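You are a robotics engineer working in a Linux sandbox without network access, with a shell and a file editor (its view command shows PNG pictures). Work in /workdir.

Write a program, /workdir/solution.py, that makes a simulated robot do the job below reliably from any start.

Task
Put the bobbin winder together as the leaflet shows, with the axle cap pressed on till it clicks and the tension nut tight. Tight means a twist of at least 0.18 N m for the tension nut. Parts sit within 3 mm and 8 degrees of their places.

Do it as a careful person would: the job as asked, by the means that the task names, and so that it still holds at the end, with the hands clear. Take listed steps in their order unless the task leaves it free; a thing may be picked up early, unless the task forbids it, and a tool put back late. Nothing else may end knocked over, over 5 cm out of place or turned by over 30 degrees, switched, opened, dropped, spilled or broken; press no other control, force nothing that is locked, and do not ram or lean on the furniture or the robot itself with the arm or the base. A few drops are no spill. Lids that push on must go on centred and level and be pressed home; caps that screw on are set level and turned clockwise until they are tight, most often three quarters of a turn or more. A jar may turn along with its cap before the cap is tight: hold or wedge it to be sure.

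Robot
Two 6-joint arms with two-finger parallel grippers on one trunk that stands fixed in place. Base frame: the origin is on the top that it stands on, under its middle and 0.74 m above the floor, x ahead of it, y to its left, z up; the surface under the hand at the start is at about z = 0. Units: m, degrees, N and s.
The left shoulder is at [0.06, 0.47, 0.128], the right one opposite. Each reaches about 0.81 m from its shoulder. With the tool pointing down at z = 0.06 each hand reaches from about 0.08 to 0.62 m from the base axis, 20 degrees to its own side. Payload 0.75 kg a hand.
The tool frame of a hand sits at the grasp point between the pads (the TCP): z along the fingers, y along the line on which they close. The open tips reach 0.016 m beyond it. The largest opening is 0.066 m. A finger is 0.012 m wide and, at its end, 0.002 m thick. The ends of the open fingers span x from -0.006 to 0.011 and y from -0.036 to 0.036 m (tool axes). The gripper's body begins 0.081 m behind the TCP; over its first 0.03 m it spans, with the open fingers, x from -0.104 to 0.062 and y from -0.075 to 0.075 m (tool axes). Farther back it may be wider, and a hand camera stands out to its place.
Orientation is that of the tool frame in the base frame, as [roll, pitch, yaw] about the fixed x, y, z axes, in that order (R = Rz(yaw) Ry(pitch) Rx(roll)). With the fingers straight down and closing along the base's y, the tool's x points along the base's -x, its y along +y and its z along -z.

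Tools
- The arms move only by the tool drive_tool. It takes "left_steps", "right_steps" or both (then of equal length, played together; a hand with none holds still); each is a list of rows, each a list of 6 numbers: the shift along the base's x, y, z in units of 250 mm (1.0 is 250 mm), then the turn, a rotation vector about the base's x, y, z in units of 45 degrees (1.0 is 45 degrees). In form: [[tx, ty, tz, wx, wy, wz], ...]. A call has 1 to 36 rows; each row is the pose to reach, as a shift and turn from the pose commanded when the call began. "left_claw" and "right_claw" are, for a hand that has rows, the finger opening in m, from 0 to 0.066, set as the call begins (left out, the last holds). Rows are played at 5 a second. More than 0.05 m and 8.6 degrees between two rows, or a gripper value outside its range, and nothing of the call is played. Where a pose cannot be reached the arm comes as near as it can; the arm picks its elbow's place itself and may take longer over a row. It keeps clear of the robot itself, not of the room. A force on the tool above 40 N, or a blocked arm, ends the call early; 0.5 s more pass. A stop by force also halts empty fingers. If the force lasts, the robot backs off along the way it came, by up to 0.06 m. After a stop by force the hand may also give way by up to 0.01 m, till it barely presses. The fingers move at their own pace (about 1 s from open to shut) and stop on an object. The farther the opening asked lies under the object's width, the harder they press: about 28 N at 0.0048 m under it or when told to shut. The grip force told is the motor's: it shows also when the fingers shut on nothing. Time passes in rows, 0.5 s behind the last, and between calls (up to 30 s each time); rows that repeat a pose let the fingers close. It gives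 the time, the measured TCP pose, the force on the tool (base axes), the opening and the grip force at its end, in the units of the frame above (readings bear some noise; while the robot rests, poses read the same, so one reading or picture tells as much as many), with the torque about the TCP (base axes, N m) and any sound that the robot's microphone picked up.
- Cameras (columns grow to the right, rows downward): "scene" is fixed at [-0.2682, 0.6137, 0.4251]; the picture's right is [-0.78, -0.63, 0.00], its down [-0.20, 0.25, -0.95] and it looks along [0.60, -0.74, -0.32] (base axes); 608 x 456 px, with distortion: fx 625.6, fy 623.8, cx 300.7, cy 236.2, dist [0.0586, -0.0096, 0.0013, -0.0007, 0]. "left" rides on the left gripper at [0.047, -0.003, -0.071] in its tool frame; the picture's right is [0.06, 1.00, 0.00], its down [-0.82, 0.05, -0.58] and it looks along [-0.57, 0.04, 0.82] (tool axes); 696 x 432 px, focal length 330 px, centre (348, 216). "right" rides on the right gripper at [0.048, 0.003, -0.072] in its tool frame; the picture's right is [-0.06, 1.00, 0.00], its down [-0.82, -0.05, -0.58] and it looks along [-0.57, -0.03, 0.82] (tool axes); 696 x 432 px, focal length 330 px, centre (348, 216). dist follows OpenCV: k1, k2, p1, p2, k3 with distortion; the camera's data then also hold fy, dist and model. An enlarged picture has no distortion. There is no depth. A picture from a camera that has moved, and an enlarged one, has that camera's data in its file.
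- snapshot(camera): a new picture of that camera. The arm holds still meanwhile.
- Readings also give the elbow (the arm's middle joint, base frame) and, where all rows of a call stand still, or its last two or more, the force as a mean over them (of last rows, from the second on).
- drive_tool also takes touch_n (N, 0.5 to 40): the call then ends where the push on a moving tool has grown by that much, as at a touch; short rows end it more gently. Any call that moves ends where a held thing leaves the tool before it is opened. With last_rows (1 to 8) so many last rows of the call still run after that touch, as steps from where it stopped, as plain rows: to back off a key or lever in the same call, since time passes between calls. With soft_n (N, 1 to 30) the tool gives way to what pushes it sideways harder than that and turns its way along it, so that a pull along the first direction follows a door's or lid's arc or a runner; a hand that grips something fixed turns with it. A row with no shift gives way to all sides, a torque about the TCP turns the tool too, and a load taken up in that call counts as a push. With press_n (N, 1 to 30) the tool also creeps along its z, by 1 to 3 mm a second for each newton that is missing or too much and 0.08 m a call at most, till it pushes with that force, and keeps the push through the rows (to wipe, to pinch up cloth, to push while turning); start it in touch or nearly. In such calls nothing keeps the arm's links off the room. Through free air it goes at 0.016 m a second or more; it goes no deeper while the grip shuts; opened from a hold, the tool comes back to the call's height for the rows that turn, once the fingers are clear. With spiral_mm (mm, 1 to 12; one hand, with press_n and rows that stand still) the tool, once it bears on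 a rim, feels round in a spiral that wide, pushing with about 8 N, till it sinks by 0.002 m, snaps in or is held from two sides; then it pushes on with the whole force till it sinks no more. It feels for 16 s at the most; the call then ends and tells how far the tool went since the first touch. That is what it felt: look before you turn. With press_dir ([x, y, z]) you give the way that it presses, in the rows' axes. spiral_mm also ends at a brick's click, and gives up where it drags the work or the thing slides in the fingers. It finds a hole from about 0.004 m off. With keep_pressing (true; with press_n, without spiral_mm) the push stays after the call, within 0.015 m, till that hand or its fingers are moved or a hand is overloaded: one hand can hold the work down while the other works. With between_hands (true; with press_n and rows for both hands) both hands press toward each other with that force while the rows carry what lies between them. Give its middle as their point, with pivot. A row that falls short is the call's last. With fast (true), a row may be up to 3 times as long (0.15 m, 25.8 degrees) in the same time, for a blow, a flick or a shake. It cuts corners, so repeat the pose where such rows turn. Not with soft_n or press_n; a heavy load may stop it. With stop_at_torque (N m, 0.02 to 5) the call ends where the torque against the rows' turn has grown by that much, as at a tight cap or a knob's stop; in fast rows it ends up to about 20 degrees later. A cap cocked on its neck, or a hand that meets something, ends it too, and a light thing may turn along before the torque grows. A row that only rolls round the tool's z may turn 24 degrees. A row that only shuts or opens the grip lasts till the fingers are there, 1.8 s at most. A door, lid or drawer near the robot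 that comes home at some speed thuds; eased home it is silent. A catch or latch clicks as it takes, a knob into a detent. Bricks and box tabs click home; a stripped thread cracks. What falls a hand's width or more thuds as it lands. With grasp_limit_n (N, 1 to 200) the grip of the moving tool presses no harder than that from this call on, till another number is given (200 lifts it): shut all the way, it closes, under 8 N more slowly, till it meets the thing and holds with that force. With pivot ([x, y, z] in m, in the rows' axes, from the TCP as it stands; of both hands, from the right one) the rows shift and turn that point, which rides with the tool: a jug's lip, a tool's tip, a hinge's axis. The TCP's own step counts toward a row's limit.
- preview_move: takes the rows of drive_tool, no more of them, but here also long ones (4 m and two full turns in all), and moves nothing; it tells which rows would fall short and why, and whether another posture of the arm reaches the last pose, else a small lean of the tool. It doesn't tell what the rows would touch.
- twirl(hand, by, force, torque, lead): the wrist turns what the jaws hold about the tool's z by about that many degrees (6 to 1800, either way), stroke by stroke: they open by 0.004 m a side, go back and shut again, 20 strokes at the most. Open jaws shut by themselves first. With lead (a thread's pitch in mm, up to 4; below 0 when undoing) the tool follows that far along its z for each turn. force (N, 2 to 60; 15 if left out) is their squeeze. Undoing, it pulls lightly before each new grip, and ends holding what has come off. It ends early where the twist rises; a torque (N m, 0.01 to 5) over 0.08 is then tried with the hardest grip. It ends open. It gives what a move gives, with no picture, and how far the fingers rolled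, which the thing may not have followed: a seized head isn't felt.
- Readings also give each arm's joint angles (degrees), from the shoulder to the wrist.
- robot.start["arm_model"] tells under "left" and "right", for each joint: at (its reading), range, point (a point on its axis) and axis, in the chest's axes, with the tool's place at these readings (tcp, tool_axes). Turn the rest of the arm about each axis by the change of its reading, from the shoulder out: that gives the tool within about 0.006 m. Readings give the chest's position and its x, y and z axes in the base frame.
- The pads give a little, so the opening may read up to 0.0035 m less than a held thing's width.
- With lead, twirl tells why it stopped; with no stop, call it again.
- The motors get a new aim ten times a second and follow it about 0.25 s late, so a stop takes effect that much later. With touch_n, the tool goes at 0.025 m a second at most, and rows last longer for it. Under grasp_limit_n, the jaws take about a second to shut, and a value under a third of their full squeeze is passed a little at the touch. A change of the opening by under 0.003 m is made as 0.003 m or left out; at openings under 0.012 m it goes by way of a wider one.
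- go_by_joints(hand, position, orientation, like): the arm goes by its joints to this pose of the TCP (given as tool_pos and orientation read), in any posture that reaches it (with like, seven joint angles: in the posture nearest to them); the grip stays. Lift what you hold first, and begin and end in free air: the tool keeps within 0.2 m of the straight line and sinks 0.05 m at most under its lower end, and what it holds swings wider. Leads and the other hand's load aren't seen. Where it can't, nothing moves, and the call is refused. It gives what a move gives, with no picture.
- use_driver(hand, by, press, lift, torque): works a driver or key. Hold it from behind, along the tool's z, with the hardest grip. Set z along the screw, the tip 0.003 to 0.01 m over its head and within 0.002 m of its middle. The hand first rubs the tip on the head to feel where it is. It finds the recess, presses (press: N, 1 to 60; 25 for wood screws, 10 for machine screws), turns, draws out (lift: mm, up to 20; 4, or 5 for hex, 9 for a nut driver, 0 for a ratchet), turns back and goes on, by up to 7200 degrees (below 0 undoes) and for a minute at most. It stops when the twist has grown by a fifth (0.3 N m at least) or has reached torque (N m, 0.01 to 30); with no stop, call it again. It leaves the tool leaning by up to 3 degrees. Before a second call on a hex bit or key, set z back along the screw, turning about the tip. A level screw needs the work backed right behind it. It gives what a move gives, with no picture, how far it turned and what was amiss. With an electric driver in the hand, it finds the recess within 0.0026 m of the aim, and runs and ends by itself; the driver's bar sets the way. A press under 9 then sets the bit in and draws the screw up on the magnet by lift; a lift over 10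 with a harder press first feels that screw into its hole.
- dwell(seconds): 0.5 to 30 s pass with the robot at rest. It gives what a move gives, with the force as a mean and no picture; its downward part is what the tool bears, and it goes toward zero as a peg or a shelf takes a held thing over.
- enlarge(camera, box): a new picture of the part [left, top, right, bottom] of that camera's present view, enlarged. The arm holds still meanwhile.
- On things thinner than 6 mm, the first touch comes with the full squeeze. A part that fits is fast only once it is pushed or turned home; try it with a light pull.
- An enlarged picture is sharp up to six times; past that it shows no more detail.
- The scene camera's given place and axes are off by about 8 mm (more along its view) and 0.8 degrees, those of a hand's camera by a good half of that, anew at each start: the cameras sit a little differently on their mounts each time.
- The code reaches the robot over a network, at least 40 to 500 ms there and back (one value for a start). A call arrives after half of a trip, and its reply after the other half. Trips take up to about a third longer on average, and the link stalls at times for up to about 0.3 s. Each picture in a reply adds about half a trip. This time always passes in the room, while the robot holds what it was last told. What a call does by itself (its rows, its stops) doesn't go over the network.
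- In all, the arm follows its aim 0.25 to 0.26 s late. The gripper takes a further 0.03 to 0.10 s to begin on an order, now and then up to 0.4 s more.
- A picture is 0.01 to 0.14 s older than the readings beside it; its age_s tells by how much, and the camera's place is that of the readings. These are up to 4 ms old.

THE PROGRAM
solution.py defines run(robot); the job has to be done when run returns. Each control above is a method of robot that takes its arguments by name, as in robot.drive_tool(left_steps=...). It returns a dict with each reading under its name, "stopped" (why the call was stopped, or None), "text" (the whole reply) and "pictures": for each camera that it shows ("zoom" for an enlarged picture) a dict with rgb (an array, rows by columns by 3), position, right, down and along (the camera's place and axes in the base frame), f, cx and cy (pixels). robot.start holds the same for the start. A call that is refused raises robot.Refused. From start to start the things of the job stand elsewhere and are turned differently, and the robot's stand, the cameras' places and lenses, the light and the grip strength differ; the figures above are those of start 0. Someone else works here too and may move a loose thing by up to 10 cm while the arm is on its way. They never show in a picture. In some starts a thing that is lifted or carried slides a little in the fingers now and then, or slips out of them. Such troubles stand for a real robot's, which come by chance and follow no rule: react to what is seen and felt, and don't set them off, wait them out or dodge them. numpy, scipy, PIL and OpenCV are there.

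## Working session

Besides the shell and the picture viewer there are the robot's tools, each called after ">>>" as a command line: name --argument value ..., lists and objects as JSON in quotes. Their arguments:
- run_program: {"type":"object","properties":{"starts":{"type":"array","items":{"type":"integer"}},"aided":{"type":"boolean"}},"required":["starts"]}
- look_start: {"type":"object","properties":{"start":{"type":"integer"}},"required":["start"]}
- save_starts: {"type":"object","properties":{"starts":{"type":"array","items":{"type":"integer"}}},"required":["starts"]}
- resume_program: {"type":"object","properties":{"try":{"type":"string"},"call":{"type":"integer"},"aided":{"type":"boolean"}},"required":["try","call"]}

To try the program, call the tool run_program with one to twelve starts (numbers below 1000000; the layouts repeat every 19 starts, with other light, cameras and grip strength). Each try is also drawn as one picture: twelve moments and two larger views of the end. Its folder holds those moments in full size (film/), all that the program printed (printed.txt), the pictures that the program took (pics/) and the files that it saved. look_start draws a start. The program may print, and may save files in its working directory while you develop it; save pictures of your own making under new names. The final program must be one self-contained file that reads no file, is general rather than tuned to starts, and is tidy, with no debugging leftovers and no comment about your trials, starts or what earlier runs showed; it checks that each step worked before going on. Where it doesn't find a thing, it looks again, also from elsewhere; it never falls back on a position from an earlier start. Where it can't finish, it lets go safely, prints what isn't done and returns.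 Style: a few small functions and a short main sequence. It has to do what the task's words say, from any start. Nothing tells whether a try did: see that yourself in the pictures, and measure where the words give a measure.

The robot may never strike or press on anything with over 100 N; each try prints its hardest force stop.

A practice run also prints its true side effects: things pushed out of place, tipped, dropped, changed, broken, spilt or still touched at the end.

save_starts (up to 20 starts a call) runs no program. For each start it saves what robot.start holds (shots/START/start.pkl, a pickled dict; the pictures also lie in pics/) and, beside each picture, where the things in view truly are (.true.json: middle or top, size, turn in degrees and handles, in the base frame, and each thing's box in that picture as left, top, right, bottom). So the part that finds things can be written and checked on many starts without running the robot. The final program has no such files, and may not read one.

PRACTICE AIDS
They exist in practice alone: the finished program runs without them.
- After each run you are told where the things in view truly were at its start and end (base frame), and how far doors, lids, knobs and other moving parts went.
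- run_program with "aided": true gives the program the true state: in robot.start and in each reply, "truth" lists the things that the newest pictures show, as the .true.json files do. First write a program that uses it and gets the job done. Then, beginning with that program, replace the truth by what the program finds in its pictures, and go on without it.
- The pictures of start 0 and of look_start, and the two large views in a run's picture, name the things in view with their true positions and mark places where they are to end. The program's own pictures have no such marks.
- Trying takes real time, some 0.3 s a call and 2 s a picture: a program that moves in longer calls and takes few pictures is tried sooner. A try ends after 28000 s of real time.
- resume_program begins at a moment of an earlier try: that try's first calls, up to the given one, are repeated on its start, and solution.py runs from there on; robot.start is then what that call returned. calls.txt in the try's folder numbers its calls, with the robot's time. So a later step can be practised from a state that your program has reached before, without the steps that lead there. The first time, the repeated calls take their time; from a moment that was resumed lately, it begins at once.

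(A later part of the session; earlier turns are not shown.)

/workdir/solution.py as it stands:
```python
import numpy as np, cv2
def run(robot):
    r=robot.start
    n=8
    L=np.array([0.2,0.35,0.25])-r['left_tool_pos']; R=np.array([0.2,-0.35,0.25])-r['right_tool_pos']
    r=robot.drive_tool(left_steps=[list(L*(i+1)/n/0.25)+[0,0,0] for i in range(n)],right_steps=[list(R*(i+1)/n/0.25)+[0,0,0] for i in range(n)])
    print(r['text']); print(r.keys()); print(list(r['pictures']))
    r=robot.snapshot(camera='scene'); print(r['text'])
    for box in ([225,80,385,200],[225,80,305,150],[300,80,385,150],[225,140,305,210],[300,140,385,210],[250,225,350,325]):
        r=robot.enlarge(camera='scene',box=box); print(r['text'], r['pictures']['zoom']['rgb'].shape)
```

>>> run_program --starts '[10]' --aided true

```text
start 10: the program ran to its end; ended at 5 s after 8 calls; force stops 0; side effects: none; picture: runs/003_start10/film.png
truly, at the start (base frame, m): winder base middle [0.205, 0.015, 0.042], turned -24.0 degrees; crank wheel middle [0.33, -0.166, 0.027], turned -90.0 degrees; tyred spindle middle [0.158, -0.306, 0.027], turned 177.0 degrees; brass bobbin middle [0.172, -0.192, 0.02], turned -90.0 degrees; tension disc middle [0.242, 0.228, 0.016], turned -90.0 degrees; tension disc middle [0.242, 0.158, 0.016], turned -90.0 degrees; spool felt middle [0.317, 0.228, 0.017], turned -90.0 degrees; thread spool middle [0.383, 0.031, 0.034], turned 10.0 degrees; axle cap middle [0.082, -0.215, 0.014], turned -168.0 degrees; tension nut middle [0.183, 0.316, 0.008], turned 147.0 degrees; bobbin winder board middle [0.242, -0.022, 0.009], turned -90.0 degrees; bobbin winder leaflet middle [0.53, -0.002, 0.133], turned -88.0 degrees; blue toddler t-shirt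 middle [0.289, -0.506, 0.032], its own corners (two of the hem, then the upper outer ends) [[0.368, -0.502, 0.001], [0.296, -0.51, 0.001], [0.24, -0.408, 0.001], [0.344, -0.583, 0.001]], the middle of its top edge [0.205, -0.483, 0.005], 20% lying open
truly, at the end (base frame, m): winder base middle [0.205, 0.015, 0.042], turned -24.0 degrees; crank wheel middle [0.33, -0.166, 0.027], turned -90.0 degrees; tyred spindle middle [0.158, -0.306, 0.027], turned 177.0 degrees; brass bobbin middle [0.172, -0.192, 0.02], turned -90.0 degrees; tension disc middle [0.242, 0.228, 0.016], turned -90.0 degrees; tension disc middle [0.242, 0.158, 0.016], turned -90.0 degrees; spool felt middle [0.317, 0.228, 0.017], turned -90.0 degrees; thread spool middle [0.383, 0.031, 0.034], turned 10.0 degrees; axle cap middle [0.082, -0.215, 0.014], turned -168.0 degrees; tension nut middle [0.183, 0.316, 0.008], turned 147.0 degrees; blue toddler t-shirt middle [0.289, -0.506, 0.032], its own corners (two of the hem, then the upper outer ends) [[0.368, -0.502, 0.001], [0.296, -0.51, 0.001], [0.24, -0.408, 0.001], [0.344, -0.583, 0.001]], the middle of its top edge [0.205, -0.483, 0.005], 20% lying open; bobbin winder board middle [0.242, -0.022, 0.009], turned -90.0 degrees
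clock: 2.3
left_tool_pos: [0.2001, 0.3493, 0.2576]
left_orientation: [179.7, -0.1, 179.7]
left_ft_force: [2.2, -2.5, 2.8]
left_wrist_torque: [-0.06, -0.07, 0.09]
left_finger_gap: 0.066
left_grasp_force: 0.1
left_joint angles: [40.9, -32.4, 0.0, 113.9, -0.1, 98.8, 40.5]
left_elbow: [-0.024, 0.5419, 0.413]
right_tool_pos: [0.201, -0.3491, 0.2556]
right_orientation: [-179.8, -0.2, -179.6]
right_ft_force: [2.7, 3.9, 2.6]
right_wrist_torque: [0.12, -0.04, -0.08]
right_finger_gap: 0.066
right_grasp_force: 0.2
right_joint angles: [40.6, -32.4, 0.0, 114.4, 0.0, 98.4, 40.2]
right_elbow: [-0.0239, -0.5421, 0.4131]
left joints allow a turn about the tool's z of: [210.0, -130.0]
right joints allow a turn about the tool's z of: [130.0, -210.0]
chest position: [0.0001, -0.0002, 0.128]
chest axes: [[1.0, 0.0, 0.0], [0.0, 1.0, 0.0], [0.0, 0.0, 1.0]]
head pan, tilt: [1.5, 57.6]
dict_keys(['stopped', 'text', 'clock', 'left_tool_pos', 'left_orientation', 'left_ft_force', 'left_wrist_torque', 'left_finger_gap', 'left_grasp_force', 'left_joint angles', 'left_elbow', 'right_tool_pos', 'right_orientation', 'right_ft_force', 'right_wrist_torque', 'right_finger_gap', 'right_grasp_force', 'right_joint angles', 'right_elbow', "left joints allow a turn about the tool's z of", "right joints allow a turn about the tool's z of", 'chest position', 'chest axes', 'head pan, tilt', 'truth', 'pictures'])
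[]
taken
3.82 times; it has an f, cx and cy of its own (454, 608, 3)
6.63 times; it has an f, cx and cy of its own (454, 608, 3)
6.63 times; it has an f, cx and cy of its own (454, 608, 3)
6.51 times; it has an f, cx and cy of its own (454, 608, 3)
6.51 times; it has an f, cx and cy of its own (454, 608, 3)
4.56 times; it has an f, cx and cy of its own (454, 608, 3)
```

```bash
cd /workdir; ls -R runs/003_start10; cat runs/003_start10/calls.txt; cd runs/003_start10/pics; python3 -c "
import cv2,glob,numpy as np
f=sorted(glob.glob('*zoom.png'));print(f)
a=[cv2.imread(x) for x in f]
cv2.imwrite('/workdir/v/a.png',np.vstack([np.hstack(a[1:3]),np.hstack(a[3:5])]))
cv2.imwrite('/workdir/v/b.png',np.hstack([a[0],a[5]]))
"
```

```text
runs/003_start10:
calls.txt
film
film.png
pics
printed.txt
solution.py

runs/003_start10/film:
00_0s.png
01_0s.png
02_0s.png
03_2s.png
04_2s.png
05_2s.png
06_2s.png
07_2s.png
08_2s.png
09_5s.png
10_5s.png
11_5s.png

runs/003_start10/pics:
000_left.json
000_left.png
000_right.json
000_right.png
000_scene.json
000_scene.png
002_scene.json
002_scene.png
003_zoom.json
003_zoom.png
004_zoom.json
004_zoom.png
005_zoom.json
005_zoom.png
006_zoom.json
006_zoom.png
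007_zoom.json
007_zoom.png
008_zoom.json
008_zoom.png
1 2.3 s drive_tool
2 2.5 s snapshot
3 2.8 s enlarge
4 3.2 s enlarge
5 3.6 s enlarge
6 3.9 s enlarge
7 4.3 s enlarge
8 4.6 s enlarge
['003_zoom.png', '004_zoom.png', '005_zoom.png', '006_zoom.png', '007_zoom.png', '008_zoom.png']
```

View /workdir/v/a.png

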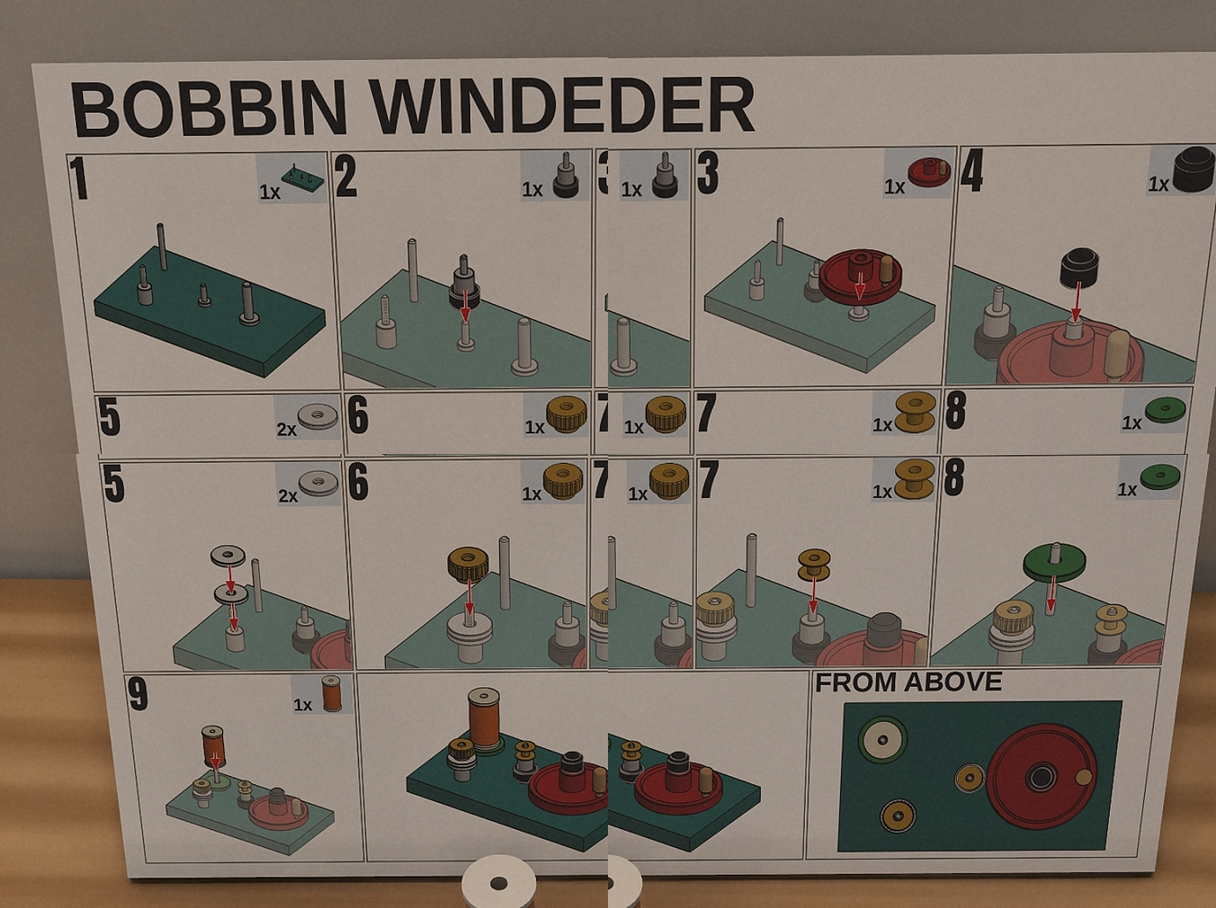

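View /workdir/v/b.png

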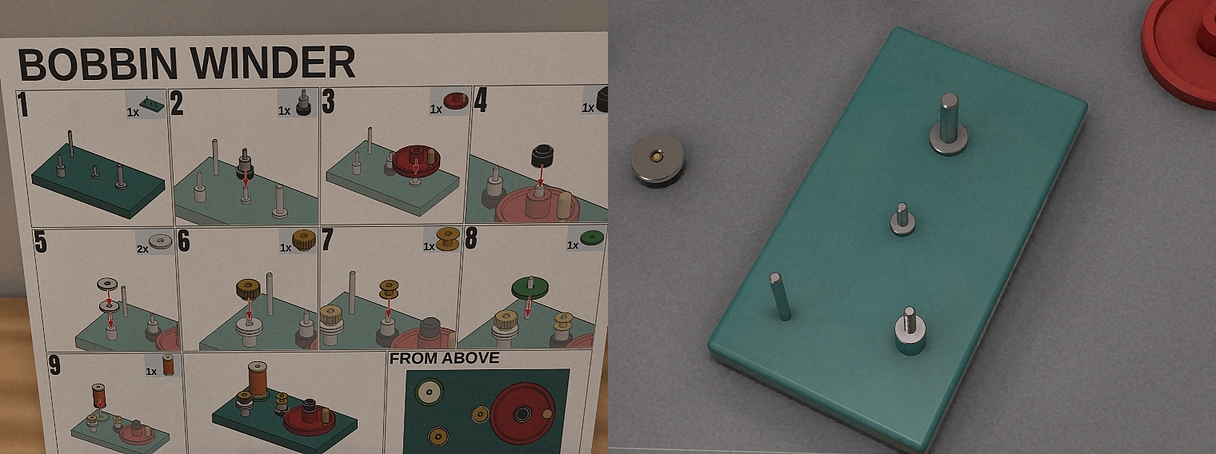

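```bash
cd /workdir; cat > lib0.py <<'E'
import numpy as np, cv2, pickle, json
from scipy.spatial.transform import Rotation as Rot
def pose(r,h):
    return np.array(r[h+'_tool_pos'],float), Rot.from_euler('xyz',r[h+'_orientation'],degrees=True).as_matrix()
def down(yaw=0,tilt=0):
    return Rot.from_euler('z',yaw,degrees=True).as_matrix()@Rot.from_euler('y',tilt,degrees=True).as_matrix()@np.diag([-1.,1,-1])
class B:
    def __init__(s,robot):
        s.rb=robot; s.r=robot.start; s.log=[]
    def rec(s,kind,r,**k):
        s.log.append((kind,k,{a:b for a,b in r.items()}))
        return r
    def rel(s,h,d,w=(0,0,0),n=None,hold=0,**k):
        d=np.array(d,float);w=np.array(w,float)
        n=n or int(max(1,np.ceil(np.linalg.norm(d)/0.03),np.ceil(np.degrees(np.linalg.norm(w))/7)))
        rows=[list(d*(i+1)/n/0.25)+list(np.degrees(w)*(i+1)/n/45) for i in range(n)]
        rows+= [rows[-1]]*hold
        s.r=s.rb.drive_tool(**{h+'_steps':rows},**k)
        if s.r['stopped']: print('STOP',s.r['stopped'])
        return s.rec('move',s.r,h=h,d=d,w=w)
    def go(s,h,p,R,it=2,**k):
        for i in range(it):
            p0,R0=pose(s.r,h)
            s.rel(h,np.array(p)-p0,Rot.from_matrix(R@R0.T).as_rotvec(),**k)
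        return s.r
    def snap(s,c,tag=''):
        return s.rec('snap',s.rb.snapshot(camera=c),c=c,tag=tag)['pictures'][c]
    def zoom(s,c,box,tag=''):
        return s.rec('zoom',s.rb.enlarge(camera=c,box=[int(x) for x in box]),c=c,tag=tag)['pictures']['zoom']
    def save(s):
        pickle.dump((s.rb.start,s.log),open('log.pkl','wb'))
def truth(r,name):
    return [t for t in r['truth'] if t['name']==name]
E
cat lib0.py - > solution.py <<'E'
def run(robot):
    b=B(robot)
    print(robot.start['truth'])
    T={t['name']:t for t in robot.start['truth']}
    b.go('left',[0.2,0.35,0.25],down(),1)
    for h,names in (('right',['winder base','crank wheel','tyred spindle','brass bobbin','axle cap']),('left',['tension disc','spool felt','thread spool','tension nut'])):
        for n in names:
            c=np.array(T[n]['centre'])
            z=0.14 if n=='winder base' else 0.11
            b.go(h,[c[0]-0.03,c[1],0.16],down(),1)
            r=b.go(h,[c[0]-0.03,c[1],z],down(),2)
            print(n,pose(r,h)[0],r[h+'_orientation'],r[h+'_ft_force'])
            p=b.snap(h,n)
            d=c-p['position']; u=p['cx']+p['f']*d@p['right']/(d@p['along']); v=p['cy']+p['f']*d@p['down']/(d@p['along'])
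            w=90 if n not in('crank wheel','winder base') else 170
            u=np.clip(u,w,696-w); v=np.clip(v,w*.62,432-w*.62)
            b.zoom(h,[u-w,v-w*.62,u+w,v+w*.62],n)
            b.rel(h,[0,0,0.05])
        b.go(h,[0.2,-0.35 if h=='right' else .35,0.25],down(),1)
    print(b.log[-3][2].keys(), b.log[-3][2]['text'])
    b.save()
E
```

```text
(no output)
```

>>> run_program --starts '[10]' --aided true

```text
start 10: the program ran to its end; ended at 62 s after 57 calls; force stops 0; side effects: none; picture: runs/004_start10/film.png
truly, at the start (base frame, m): winder base middle [0.205, 0.015, 0.042], turned -24.0 degrees; crank wheel middle [0.33, -0.166, 0.027], turned -90.0 degrees; tyred spindle middle [0.158, -0.306, 0.027], turned 177.0 degrees; brass bobbin middle [0.172, -0.192, 0.02], turned -90.0 degrees; tension disc middle [0.242, 0.228, 0.016], turned -90.0 degrees; tension disc middle [0.242, 0.158, 0.016], turned -90.0 degrees; spool felt middle [0.317, 0.228, 0.017], turned -90.0 degrees; thread spool middle [0.383, 0.031, 0.034], turned 10.0 degrees; axle cap middle [0.082, -0.215, 0.014], turned -168.0 degrees; tension nut middle [0.183, 0.316, 0.008], turned 147.0 degrees; bobbin winder board middle [0.242, -0.022, 0.009], turned -90.0 degrees; bobbin winder leaflet middle [0.53, -0.002, 0.133], turned -88.0 degrees; blue toddler t-shirt middle [0.289, -0.506, 0.032], its own corners (two of the hem, then the upper outer ends) [[0.368, -0.502, 0.001], [0.296, -0.51, 0.001], [0.24, -0.408, 0.001], [0.344, -0.583, 0.001]], the middle of its top edge [0.205, -0.483, 0.005], 20% lying open
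truly, at the end (base frame, m): winder base middle [0.205, 0.015, 0.042], turned -24.0 degrees; crank wheel middle [0.33, -0.166, 0.027], turned -90.0 degrees; tyred spindle middle [0.158, -0.306, 0.027], turned 177.0 degrees; brass bobbin middle [0.172, -0.192, 0.02], turned -90.0 degrees; tension disc middle [0.242, 0.228, 0.016], turned -90.0 degrees; tension disc middle [0.242, 0.158, 0.016], turned -90.0 degrees; spool felt middle [0.317, 0.228, 0.017], turned -90.0 degrees; thread spool middle [0.375, 0.103, 0.034], turned 9.0 degrees; axle cap middle [0.082, -0.215, 0.014], turned -168.0 degrees; tension nut middle [0.183, 0.316, 0.008], turned 147.0 degrees; blue toddler t-shirt middle [0.289, -0.506, 0.032], its own corners (two of the hem, then the upper outer ends) [[0.368, -0.502, 0.001], [0.296, -0.51, 0.001], [0.24, -0.408, 0.001], [0.344, -0.583, 0.001]], the middle of its top edge [0.205, -0.483, 0.005], 20% lying open; bobbin winder board middle [0.242, -0.022, 0.009], turned -90.0 degrees
0.0, 'tilt': 0, 'foot_top_z': [0.014, 0.018]}, {'name': 'tension disc', 'centre': [0.242, 0.158, 0.016], 'size': [0.03, 0.029, 0.004], 'yaw': -90.0, 'tilt': 0, 'foot_top_z': [0.014, 0.018]}, {'name': 'spool felt', 'centre': [0.317, 0.228, 0.017], 'size': [0.04, 0.038, 0.005], 'yaw': -90.0, 'tilt': 0, 'foot_top_z': [0.014, 0.019]}, {'name': 'thread spool', 'centre': [0.383, 0.031, 0.034], 'size': [0.031, 0.029, 0.056], 'yaw': 10.0, 'tilt': 0, 'foot_top_z': [0.006, 0.062]}, {'name': 'axle cap', 'centre': [0.082, -0.215, 0.014], 'size': [0.022, 0.022, 0.016], 'yaw': -168.0, 'tilt': 0, 'foot_top_z': [0.006, 0.022]}, {'name': 'tension nut', 'centre': [0.183, 0.316, 0.008], 'size': [0.026, 0.026, 0.015], 'yaw': 147.0, 'tilt': 0, 'foot_top_z': [0.0, 0.015]}, {'name': 'bobbin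 winder board', 'centre': [0.242, -0.022, 0.009], 'size': [0.6, 0.33, 0.018], 'yaw': -90.0, 'tilt': 0, 'foot_top_z': [0.0, 0.018]}, {'name': 'bobbin winder leaflet', 'centre': [0.53, -0.002, 0.133], 'size': [0.42, 0.193, 0.265], 'yaw': -88.0, 'tilt': 0, 'foot_top_z': [0.0, 0.265]}, {'name': 'blue toddler t-shirt', 'centre': [0.289, -0.506, 0.032], 'corners': [[0.19, -0.471, 0.002], [0.36, -0.606, 0.004], [0.39, -0.557, 0.004], [0.242, -0.389, 0.008]], 'top_z': 0.111, 'own_corners': [[0.368, -0.502, 0.001], [0.296, -0.51, 0.001], [0.24, -0.408, 0.001], [0.344, -0.583, 0.001]], 'lies_open': 0.2, 'neck': [0.205, -0.483, 0.005]}]
winder base [0.1757 0.0158 0.1363] [-180.0, 0.2, 179.9] [1.6, 4.9, 3.1]
crank wheel [ 0.2992 -0.1684  0.1069] [-179.8, -0.2, -179.5] [-2.6, -2.8, 1.1]
STOP stopped in row 8 (right hand): the arm was blocked (upper arm on something outside); the commanded pose is now the measured one
tyred spindle [ 0.1237 -0.3037  0.1103] [179.9, 0.0, -178.4] [5.1, 2.7, 2.0]
STOP stopped in row 2 (right hand): the arm was blocked (upper arm on something outside); the commanded pose is now the measured one
brass bobbin [ 0.1415 -0.1915  0.1098] [179.9, 0.1, 179.8] [-0.1, 0.1, 3.9]
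axle cap [ 0.1273 -0.1944  0.1573] [-179.5, 0.1, -179.8] [2.1, 6.4, 0.6]
tension disc [0.2127 0.1569 0.1097] [-179.9, 0.2, 179.9] [1.0, 0.3, 0.9]
spool felt [0.2854 0.2308 0.1061] [179.5, -0.2, -179.9] [-4.7, 4.1, -0.5]
thread spool [0.352  0.0312 0.1051] [179.6, -0.3, -179.9] [10.0, -13.7, 1.5]
tension nut [0.1517 0.3161 0.1094] [-179.9, 0.1, 179.6] [-2.6, -1.7, 2.8]
dict_keys(['stopped', 'text', '3.86 times; it has an f, cx and cy of its own', 'truth', 'pictures']) 3.86 times; it has an f, cx and cy of its own
```

View /workdir/runs/004_start10/film.png

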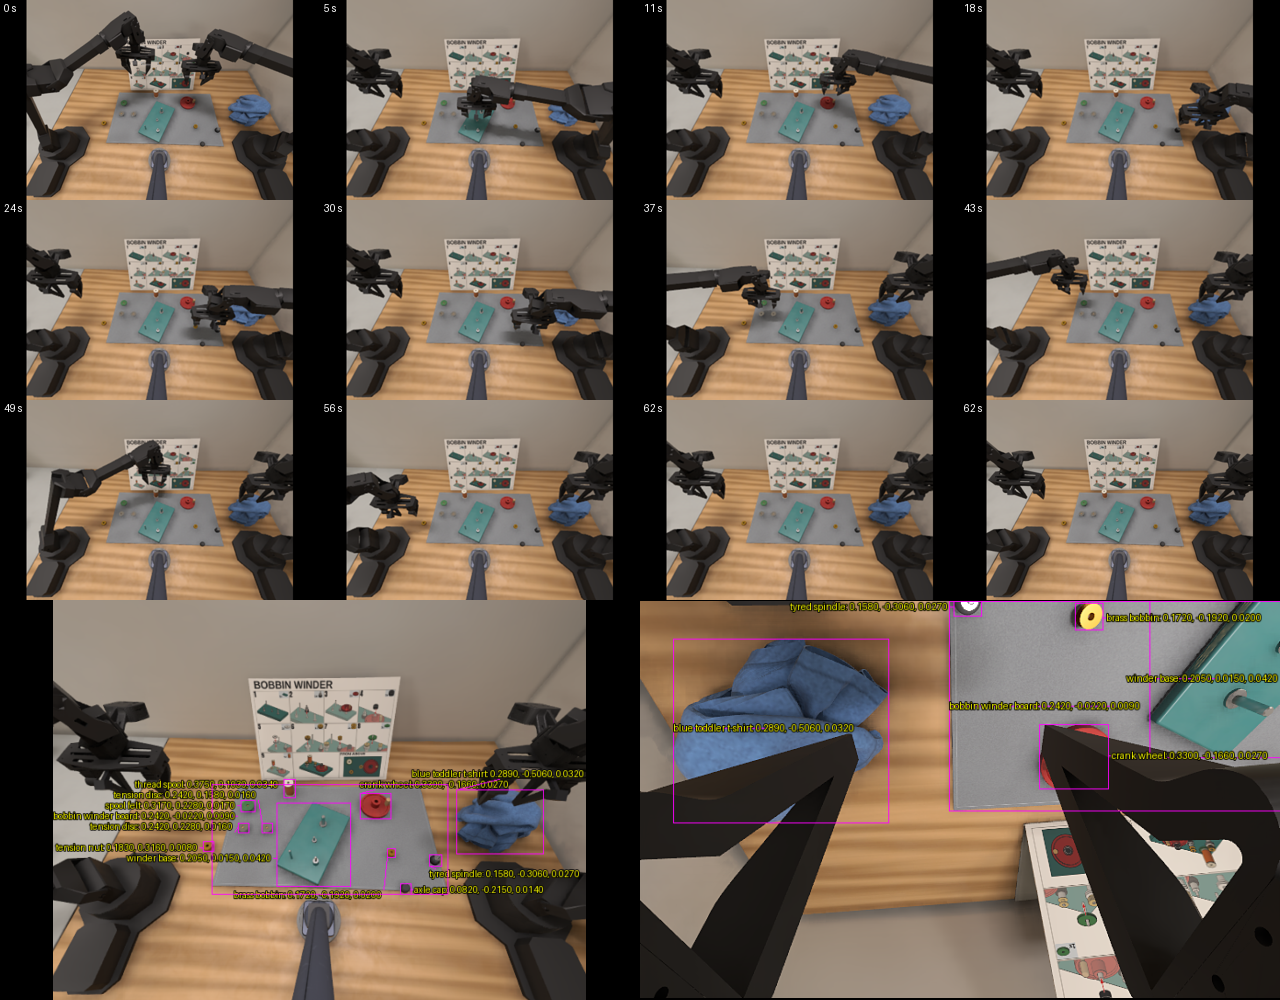

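```bash
cd /workdir; ls runs/004_start10 runs/004_start10/pics | head -40; cat > grid.py <<'E'
import sys,cv2,numpy as np,os
def grid(files,out,cols=3,w=None,label=True):
    a=[cv2.imread(x) if isinstance(x,str) else x for x in files]
    W=w or a[0].shape[1]; H=int(a[0].shape[0]*W/a[0].shape[1])
    b=[]
    for x,f in zip(a,files):
        s=min(W/x.shape[1],H/x.shape[0]); y=cv2.resize(x,None,fx=s,fy=s,interpolation=cv2.INTER_AREA if s<1 else cv2.INTER_CUBIC)
        c=np.zeros((H,W,3),np.uint8); c[:y.shape[0],:y.shape[1]]=y[:H,:W]
        if label and isinstance(f,str): cv2.putText(c,os.path.basename(f)[:-4],(4,16),0,0.5,(0,255,255),1)
        b.append(c)
    while len(b)%cols: b.append(b[0]*0)
    cv2.imwrite(out,np.vstack([np.hstack(b[i:i+cols]) for i in range(0,len(b),cols)]))
if __name__=='__main__':
    grid(sys.argv[4:],sys.argv[1],int(sys.argv[2]),int(sys.argv[3]))
E
python3 grid.py v/a.png 3 600 runs/004_start10/pics/*zoom.png; python3 grid.py v/b.png 3 600 $(ls runs/004_start10/pics/*{left,right}.png | grep -v 000_ | sort)
```

```text
runs/004_start10:
calls.txt
film
film.png
log.pkl
pics
printed.txt
solution.py

runs/004_start10/pics:
000_left.json
000_left.png
000_right.json
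000_right.png
000_scene.json
000_scene.png
006_right.json
006_right.png
007_zoom.json
007_zoom.png
013_right.json
013_right.png
014_zoom.json
014_zoom.png
020_right.json
020_right.png
021_zoom.json
021_zoom.png
027_right.json
027_right.png
028_zoom.json
028_zoom.png
034_right.json
034_right.png
035_zoom.json
035_zoom.png
042_left.json
042_left.png
043_zoom.json
043_zoom.png
```

View /workdir/v/a.png

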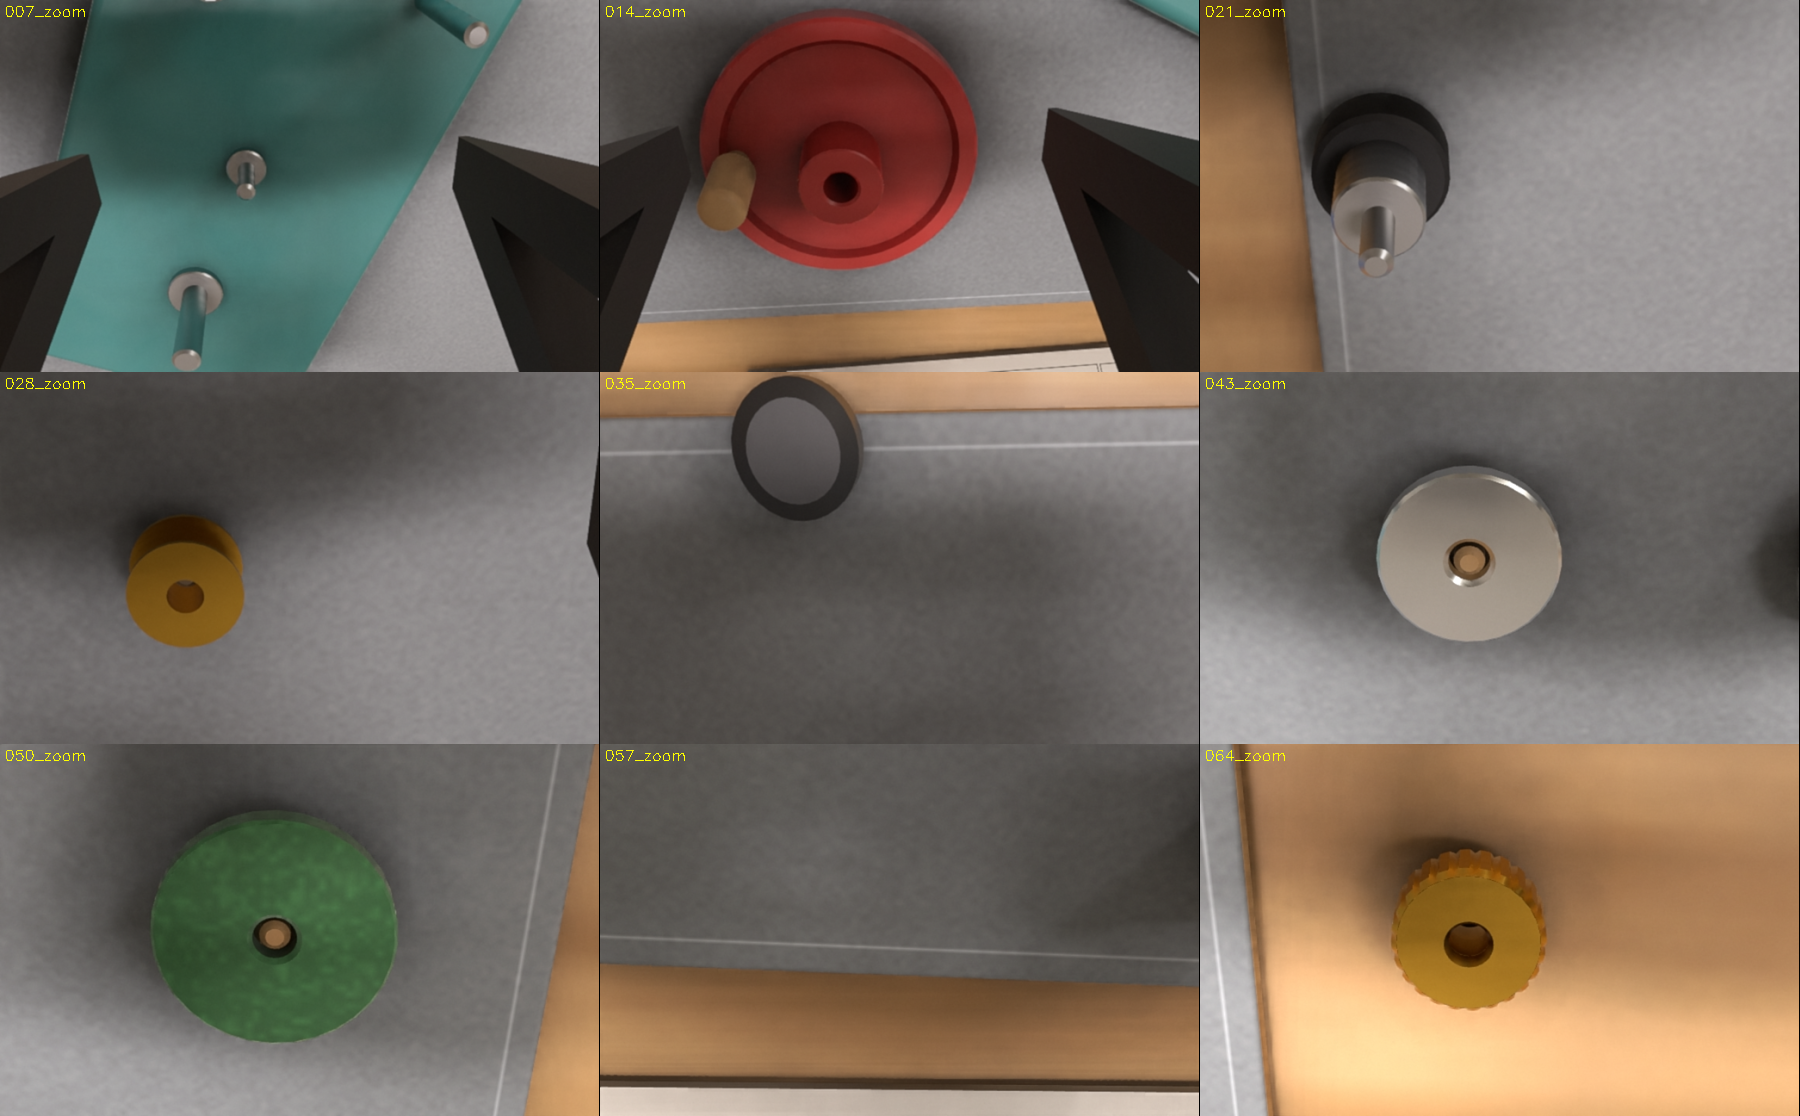

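View /workdir/v/b.png

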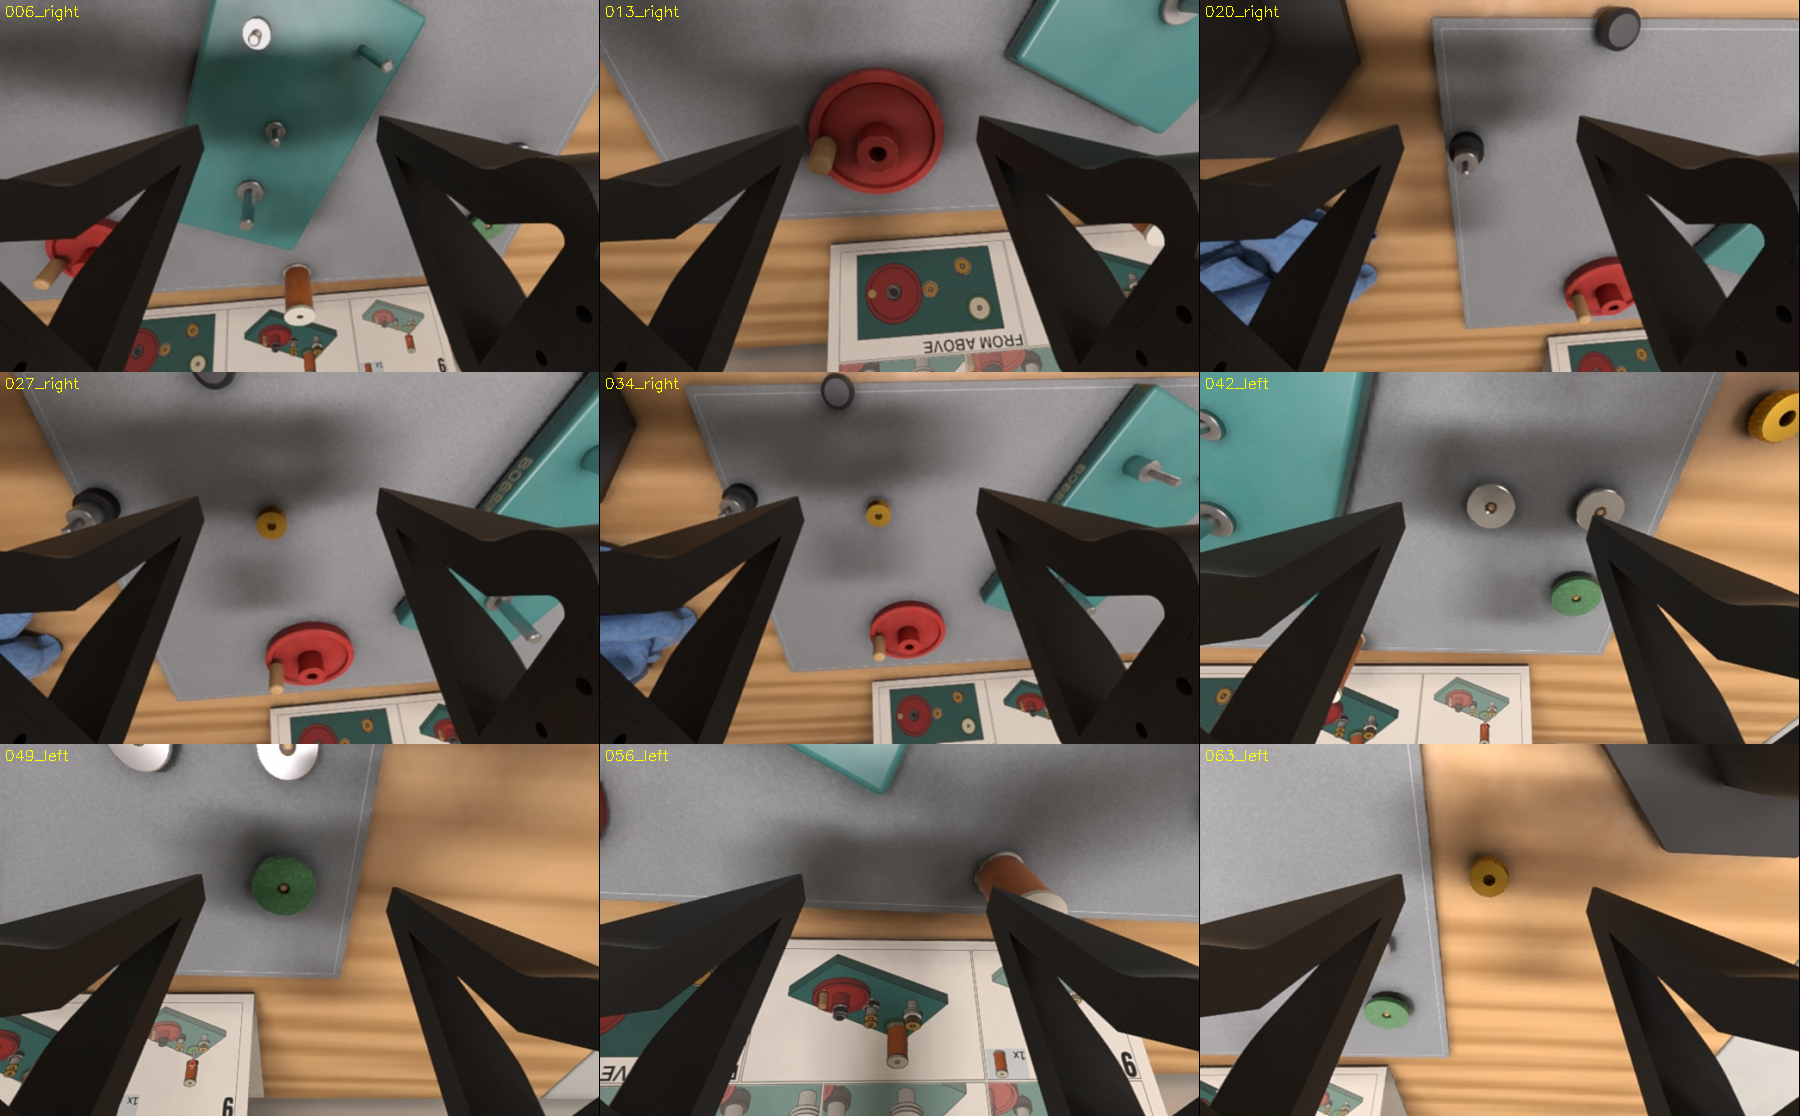

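```bash
cd /workdir; python3 - <<'E'
import pickle,numpy as np
st,log=pickle.load(open('runs/004_start10/log.pkl','rb'))
for k,a,r in log:
    if k=='move':
        h=a['h']; print(h,np.round(a['d'],4),r['clock'],r[h+'_tool_pos'],r[h+'_orientation'],r[h+'_joint angles'],r[h+'_elbow'],r[h+'_ft_force'],(r['stopped'] or '')[:30])
print([r for k,a,r in log if k=='move' and r['stopped']][0]['text'])
for k,a,r in log[4:6]:
    print({x:(y if x!='rgb' else y.shape) for x,y in list(r['pictures'].values())[0].items()}); print(r.keys())
E
python3 grid.py v/a.png 2 800 runs/004_start10/film/03*.png runs/004_start10/film/05*.png
```

```text
left [-0.1381  0.2468 -0.0089] 2.7 [0.199, 0.3496, 0.2587] [-179.4, 0.3, 179.9] [40.6, -33.2, 0.0, 114.2, 0.2, 98.4, 40.5] [-0.027, 0.5439, 0.412] [2.2, -2.7, 2.9] 
right [-0.1387  0.1768 -0.0623] 5.2 [0.1754, 0.0101, 0.1589] [-179.7, 0.4, -179.7] [76.6, 28.2, 0.0, 62.8, -0.4, 89.2, 76.3] [0.1051, -0.2811, 0.3639] [-2.1, -12.0, -2.7] 
right [-0.0004  0.0049 -0.0189] 6.2 [0.1763, 0.0171, 0.1445] [179.6, 0.3, 179.9] [76.6, 29.5, 0.0, 63.4, -0.2, 86.6, 76.7] [0.106, -0.2761, 0.3601] [-0.4, 0.5, 2.8] 
right [-0.0013 -0.0021 -0.0045] 7.1 [0.1757, 0.0158, 0.1363] [-180.0, 0.2, 179.9] [76.6, 29.7, 0.0, 64.8, -0.1, 85.6, 76.7] [0.106, -0.2751, 0.359] [1.6, 4.9, 3.1] 
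right [0.   0.   0.05] 9.0 [0.1749, 0.0141, 0.1794] [-179.2, -0.1, 180.0] [76.7, 29.9, 0.0, 56.1, 0.0, 94.8, 76.7] [0.1061, -0.2739, 0.358] [-1.2, -7.5, -4.5] 
right [ 0.1251 -0.1801 -0.0194] 11.3 [0.2972, -0.1597, 0.1657] [179.8, -0.6, 179.4] [52.3, 7.1, 0.0, 93.0, 0.6, 80.1, 52.7] [0.119, -0.3938, 0.418] [5.0, 8.0, 2.6] 
right [ 0.0028 -0.0063 -0.0557] 12.5 [0.2979, -0.167, 0.1168] [179.0, 0.4, -179.6] [51.7, 7.7, 0.0, 102.0, 0.3, 69.4, 51.1] [0.1209, -0.392, 0.4171] [-0.4, 1.2, 2.4] 
right [ 0.0021  0.001  -0.0068] 13.5 [0.2992, -0.1684, 0.1069] [-179.8, -0.2, -179.5] [51.6, 9.1, 0.0, 102.0, 0.1, 69.2, 51.0] [0.1259, -0.387, 0.4149] [-2.6, -2.8, 1.1] 
right [0.   0.   0.05] 15.3 [0.3006, -0.1693, 0.1479] [-178.8, -1.0, -179.9] [51.3, 7.7, 0.0, 95.8, 0.0, 78.1, 51.1] [0.122, -0.393, 0.4169] [0.7, 0.6, -4.0] 
right [-0.1726 -0.1367  0.0121] 17.9 [0.1432, -0.2953, 0.1678] [179.5, 0.4, 179.1] [64.6, -31.2, 0.0, 130.4, -0.1, 80.2, 65.5] [0.015, -0.5652, 0.4149] [-2.5, -2.5, -4.2] stopped in row 8 (right hand):
right [-0.0152 -0.0107 -0.0578] 19.3 [0.1364, -0.3078, 0.1148] [179.8, 0.3, 177.7] [64.9, -31.2, 0.0, 140.8, -0.1, 70.1, 67.2] [0.016, -0.5638, 0.4158] [13.5, 1.5, 1.2] 
right [-0.0084  0.0018 -0.0048] 20.2 [0.1237, -0.3037, 0.1103] [179.9, 0.0, -178.4] [69.0, -30.9, 0.0, 141.6, 0.1, 69.2, 67.4] [0.0231, -0.5661, 0.4159] [5.1, 2.7, 2.0] 
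right [0.   0.   0.05] 22.4 [0.1228, -0.3043, 0.1402] [-177.4, -1.0, -178.3] [69.4, -30.9, 0.0, 135.7, -0.1, 78.1, 67.6] [0.024, -0.5671, 0.4161] [1.4, 3.2, 2.1] stopped in row 2 (right hand):
right [0.0192 0.1123 0.0198] 23.9 [0.1426, -0.1963, 0.154] [-179.1, -0.4, -179.8] [73.1, -11.2, 0.0, 116.7, 0.1, 75.5, 72.9] [0.0599, -0.4701, 0.434] [-1.6, -6.5, -1.0] 
right [-0.0006  0.0043 -0.044 ] 25.0 [0.1428, -0.1879, 0.1159] [179.0, 0.3, 179.7] [73.6, -8.5, 0.0, 121.6, 0.1, 65.9, 73.9] [0.0641, -0.456, 0.4341] [1.0, 0.2, 3.1] 
right [-0.0008 -0.0041 -0.0059] 26.0 [0.1415, -0.1915, 0.1098] [179.9, 0.1, 179.8] [73.7, -8.1, 0.0, 122.6, -0.1, 65.5, 73.9] [0.0651, -0.4542, 0.4331] [-0.1, 0.1, 3.9] 
right [0.   0.   0.05] 27.9 [0.1405, -0.1942, 0.1514] [-178.8, -0.2, 179.9] [73.8, -10.6, 0.0, 116.7, -0.1, 75.2, 73.8] [0.0609, -0.4671, 0.4339] [0.3, 0.0, -3.0] 
right [-0.0885 -0.0208  0.0086] 28.8 [0.1274, -0.1941, 0.1574] [-179.5, 0.1, -179.7] [76.4, -12.1, 0.0, 116.9, -0.1, 75.6, 76.1] [0.0587, -0.474, 0.4341] [2.3, 6.0, 2.2] 
right [-0.0754 -0.0209 -0.0474] 29.8 [0.1273, -0.1942, 0.1574] [-179.5, 0.1, -179.8] [76.4, -12.1, 0.0, 116.9, -0.1, 75.6, 76.1] [0.0587, -0.474, 0.4341] [2.6, 7.4, 1.3] 
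right [-0.0753 -0.0208 -0.0474] 30.7 [0.1273, -0.1944, 0.1573] [-179.5, 0.1, -179.8] [76.4, -12.1, 0.0, 116.9, -0.1, 75.6, 76.1] [0.0589, -0.4752, 0.434] [2.1, 6.4, 0.6] 
right [0.   0.   0.05] 32.6 [0.1256, -0.1959, 0.2008] [-178.7, -0.1, -179.8] [76.7, -13.5, 0.0, 109.8, -0.1, 84.9, 76.5] [0.057, -0.4821, 0.4341] [0.0, -0.6, -3.9] 
right [ 0.0744 -0.1541  0.0492] 34.5 [0.1987, -0.3442, 0.2567] [178.8, -0.1, -179.9] [41.1, -32.7, 0.0, 114.3, 1.0, 97.7, 41.1] [-0.0239, -0.5429, 0.4131] [1.5, 3.0, -0.1] 
left [ 0.0136 -0.1931 -0.0976] 37.1 [0.2113, 0.1625, 0.1569] [179.2, -0.2, -179.8] [63.9, -1.0, 0.0, 105.0, -0.1, 76.8, 64.0] [0.0841, 0.421, 0.4292] [-2.3, 7.1, -1.2] 
left [ 0.0007 -0.0045 -0.0469] 38.2 [0.2142, 0.1544, 0.1147] [-179.2, 0.5, -179.9] [64.0, 1.9, 0.0, 109.9, -0.1, 67.3, 64.0] [0.0899, 0.4079, 0.426] [1.1, -0.4, 2.9] 
left [-0.0022  0.0036 -0.0047] 39.2 [0.2127, 0.1569, 0.1097] [-179.9, 0.2, 179.9] [64.1, 2.2, 0.0, 110.6, -0.1, 67.1, 64.0] [0.091, 0.4061, 0.4252] [1.0, 0.3, 0.9] 
left [0.   0.   0.05] 41.1 [0.2113, 0.16, 0.149] [178.5, -0.5, -180.0] [64.1, 0.3, 0.0, 105.0, -0.1, 76.3, 64.1] [0.0868, 0.4149, 0.4281] [-0.1, -0.6, -3.9] 
left [0.0757 0.068  0.011 ] 42.7 [0.2862, 0.223, 0.165] [-179.0, -0.3, 179.7] [47.0, -3.6, 0.0, 106.4, 1.0, 76.7, 46.4] [0.0881, 0.4401, 0.4309] [4.9, -6.2, 0.9] 
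left [ 0.0008  0.005  -0.055 ] 43.9 [0.2849, 0.2297, 0.1154] [-179.2, 0.6, 179.5] [46.8, -2.1, 0.0, 114.6, 0.1, 66.5, 46.3] [0.093, 0.435, 0.4298] [-0.9, -1.2, 2.1] 
left [ 0.0021 -0.0017 -0.0054] 44.8 [0.2854, 0.2308, 0.1061] [179.5, -0.2, -179.9] [46.8, -0.6, 0.0, 114.7, -0.2, 66.4, 46.9] [0.0989, 0.4291, 0.4288] [-4.7, 4.1, -0.5] 
left [0.   0.   0.05] 46.7 [0.2859, 0.2311, 0.1498] [178.9, -0.7, -179.8] [46.7, -2.8, 0.0, 108.5, -0.2, 75.7, 47.0] [0.091, 0.4371, 0.4309] [0.4, -1.1, -4.7] 
left [ 0.0671 -0.2001  0.0102] 49.0 [0.3597, 0.0319, 0.1623] [-179.9, 0.5, -179.6] [55.7, 37.9, 0.0, 45.5, -0.3, 96.2, 56.1] [0.19, 0.279, 0.328] [-8.2, 12.1, -4.4] 
left [-0.0067 -0.0009 -0.0523] 50.2 [0.3526, 0.0295, 0.1044] [179.5, -0.5, 179.9] [56.4, 38.2, 0.0, 56.2, 0.2, 86.3, 56.2] [0.1891, 0.277, 0.3269] [7.4, -9.5, 0.8] 
left [0.0004 0.0015 0.0056] 51.4 [0.352, 0.0312, 0.1051] [179.6, -0.3, -179.9] [56.4, 37.5, 0.0, 57.2, 0.0, 85.8, 56.4] [0.1871, 0.2788, 0.33] [10.0, -13.7, 1.5] 
left [0.   0.   0.05] 53.2 [0.3517, 0.0319, 0.1546] [179.5, -0.3, -179.8] [56.3, 37.4, 0.0, 48.0, 0.0, 95.2, 56.5] [0.1871, 0.2788, 0.33] [-1.2, 2.5, -3.5] 
left [-0.1987  0.2841  0.0054] 56.4 [0.1547, 0.3115, 0.179] [-178.3, 1.0, -179.9] [59.1, -34.5, 0.0, 130.3, 0.0, 82.2, 59.1] [-0.0018, 0.5741, 0.4087] [4.0, -2.4, 1.8] 
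left [-0.0017  0.0045 -0.069 ] 57.8 [0.1505, 0.3171, 0.1127] [-179.9, 0.1, 179.6] [59.4, -31.2, 0.0, 141.3, 0.0, 69.8, 59.0] [0.007, 0.56, 0.415] [-0.9, -1.7, 2.4] 
left [ 0.0025 -0.0011 -0.0027] 58.7 [0.1517, 0.3161, 0.1094] [-179.9, 0.1, 179.6] [59.2, -30.6, 0.0, 141.6, 0.0, 68.9, 58.7] [0.0078, 0.5572, 0.417] [-2.6, -1.7, 2.8] 
left [0.   0.   0.05] 60.6 [0.1511, 0.3195, 0.1536] [179.2, -0.4, 179.9] [58.9, -33.4, 0.0, 134.6, 0.0, 79.7, 58.7] [0.0001, 0.5691, 0.4111] [-2.5, -0.7, -3.6] 
left [0.0489 0.0305 0.0964] 62.2 [0.1988, 0.3453, 0.2502] [-179.8, 0.0, -179.9] [41.7, -32.6, 0.0, 115.5, 0.2, 97.0, 41.8] [-0.0231, 0.5441, 0.4131] [-3.9, 1.0, -3.9] 
clock: 17.9
left_tool_pos: [0.1983, 0.351, 0.2578]
left_orientation: [-179.4, 0.3, 179.9]
left_ft_force: [0.5, -0.3, 0.5]
left_wrist_torque: [0.08, 0.06, -0.01]
left_finger_gap: 0.066
left_grasp_force: 0.0
left_joint angles: [40.4, -33.5, 0.0, 114.6, 0.3, 98.4, 40.3]
left_elbow: [-0.028, 0.5451, 0.4111]
right_tool_pos: [0.1432, -0.2953, 0.1678]
right_orientation: [179.5, 0.4, 179.1]
right_ft_force: [-2.5, -2.5, -4.2]
right_wrist_torque: [0.1, 0.04, -0.11]
right_finger_gap: 0.066
right_grasp_force: 0.2
right_joint angles: [64.6, -31.2, 0.0, 130.4, -0.1, 80.2, 65.5]
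right_elbow: [0.015, -0.5652, 0.4149]
right joints allow a turn about the tool's z of: [110.0, -240.0]
the right upper arm leant on something, up to 78 N
chest position: [0.0001, -0.0003, 0.128]
chest axes: [[1.0, 0.0, 0.0], [0.0, 1.0, 0.0], [0.0, 0.0, 1.0]]
head pan, tilt: [1.5, 57.6]
hardest press of base, trunk or arm so far: 78 N
stops so far: 1
stopped in row 8 (right hand): the arm was blocked (upper arm on something outside); the commanded pose is now the measured one
{'position': array([0.1248, 0.0186, 0.2054]), 'right': array([ 0.0608,  0.9981, -0.0013]), 'down': array([ 0.8155, -0.049 ,  0.5767]), 'along': array([ 0.5755, -0.0361, -0.817 ]), 'f': 330.1, 'cx': 348.0, 'cy': 216.0, 'age_s': 0.039, 'rgb': (432, 696, 3)}
dict_keys(['stopped', 'text', 'taken', 'truth', 'pictures'])
{'position': array([0.1248, 0.0186, 0.2054]), 'right': array([ 0.0608,  0.9981, -0.0015]), 'down': array([ 0.8156, -0.0489,  0.5766]), 'along': array([ 0.5754, -0.0362, -0.817 ]), 'f': 675.7, 'cx': 343.9, 'cy': 325.5, 'age_s': 0.041, 'rgb': (432, 696, 3)}
dict_keys(['stopped', 'text', '2.05 times; it has an f, cx and cy of its own', 'truth', 'pictures'])
```

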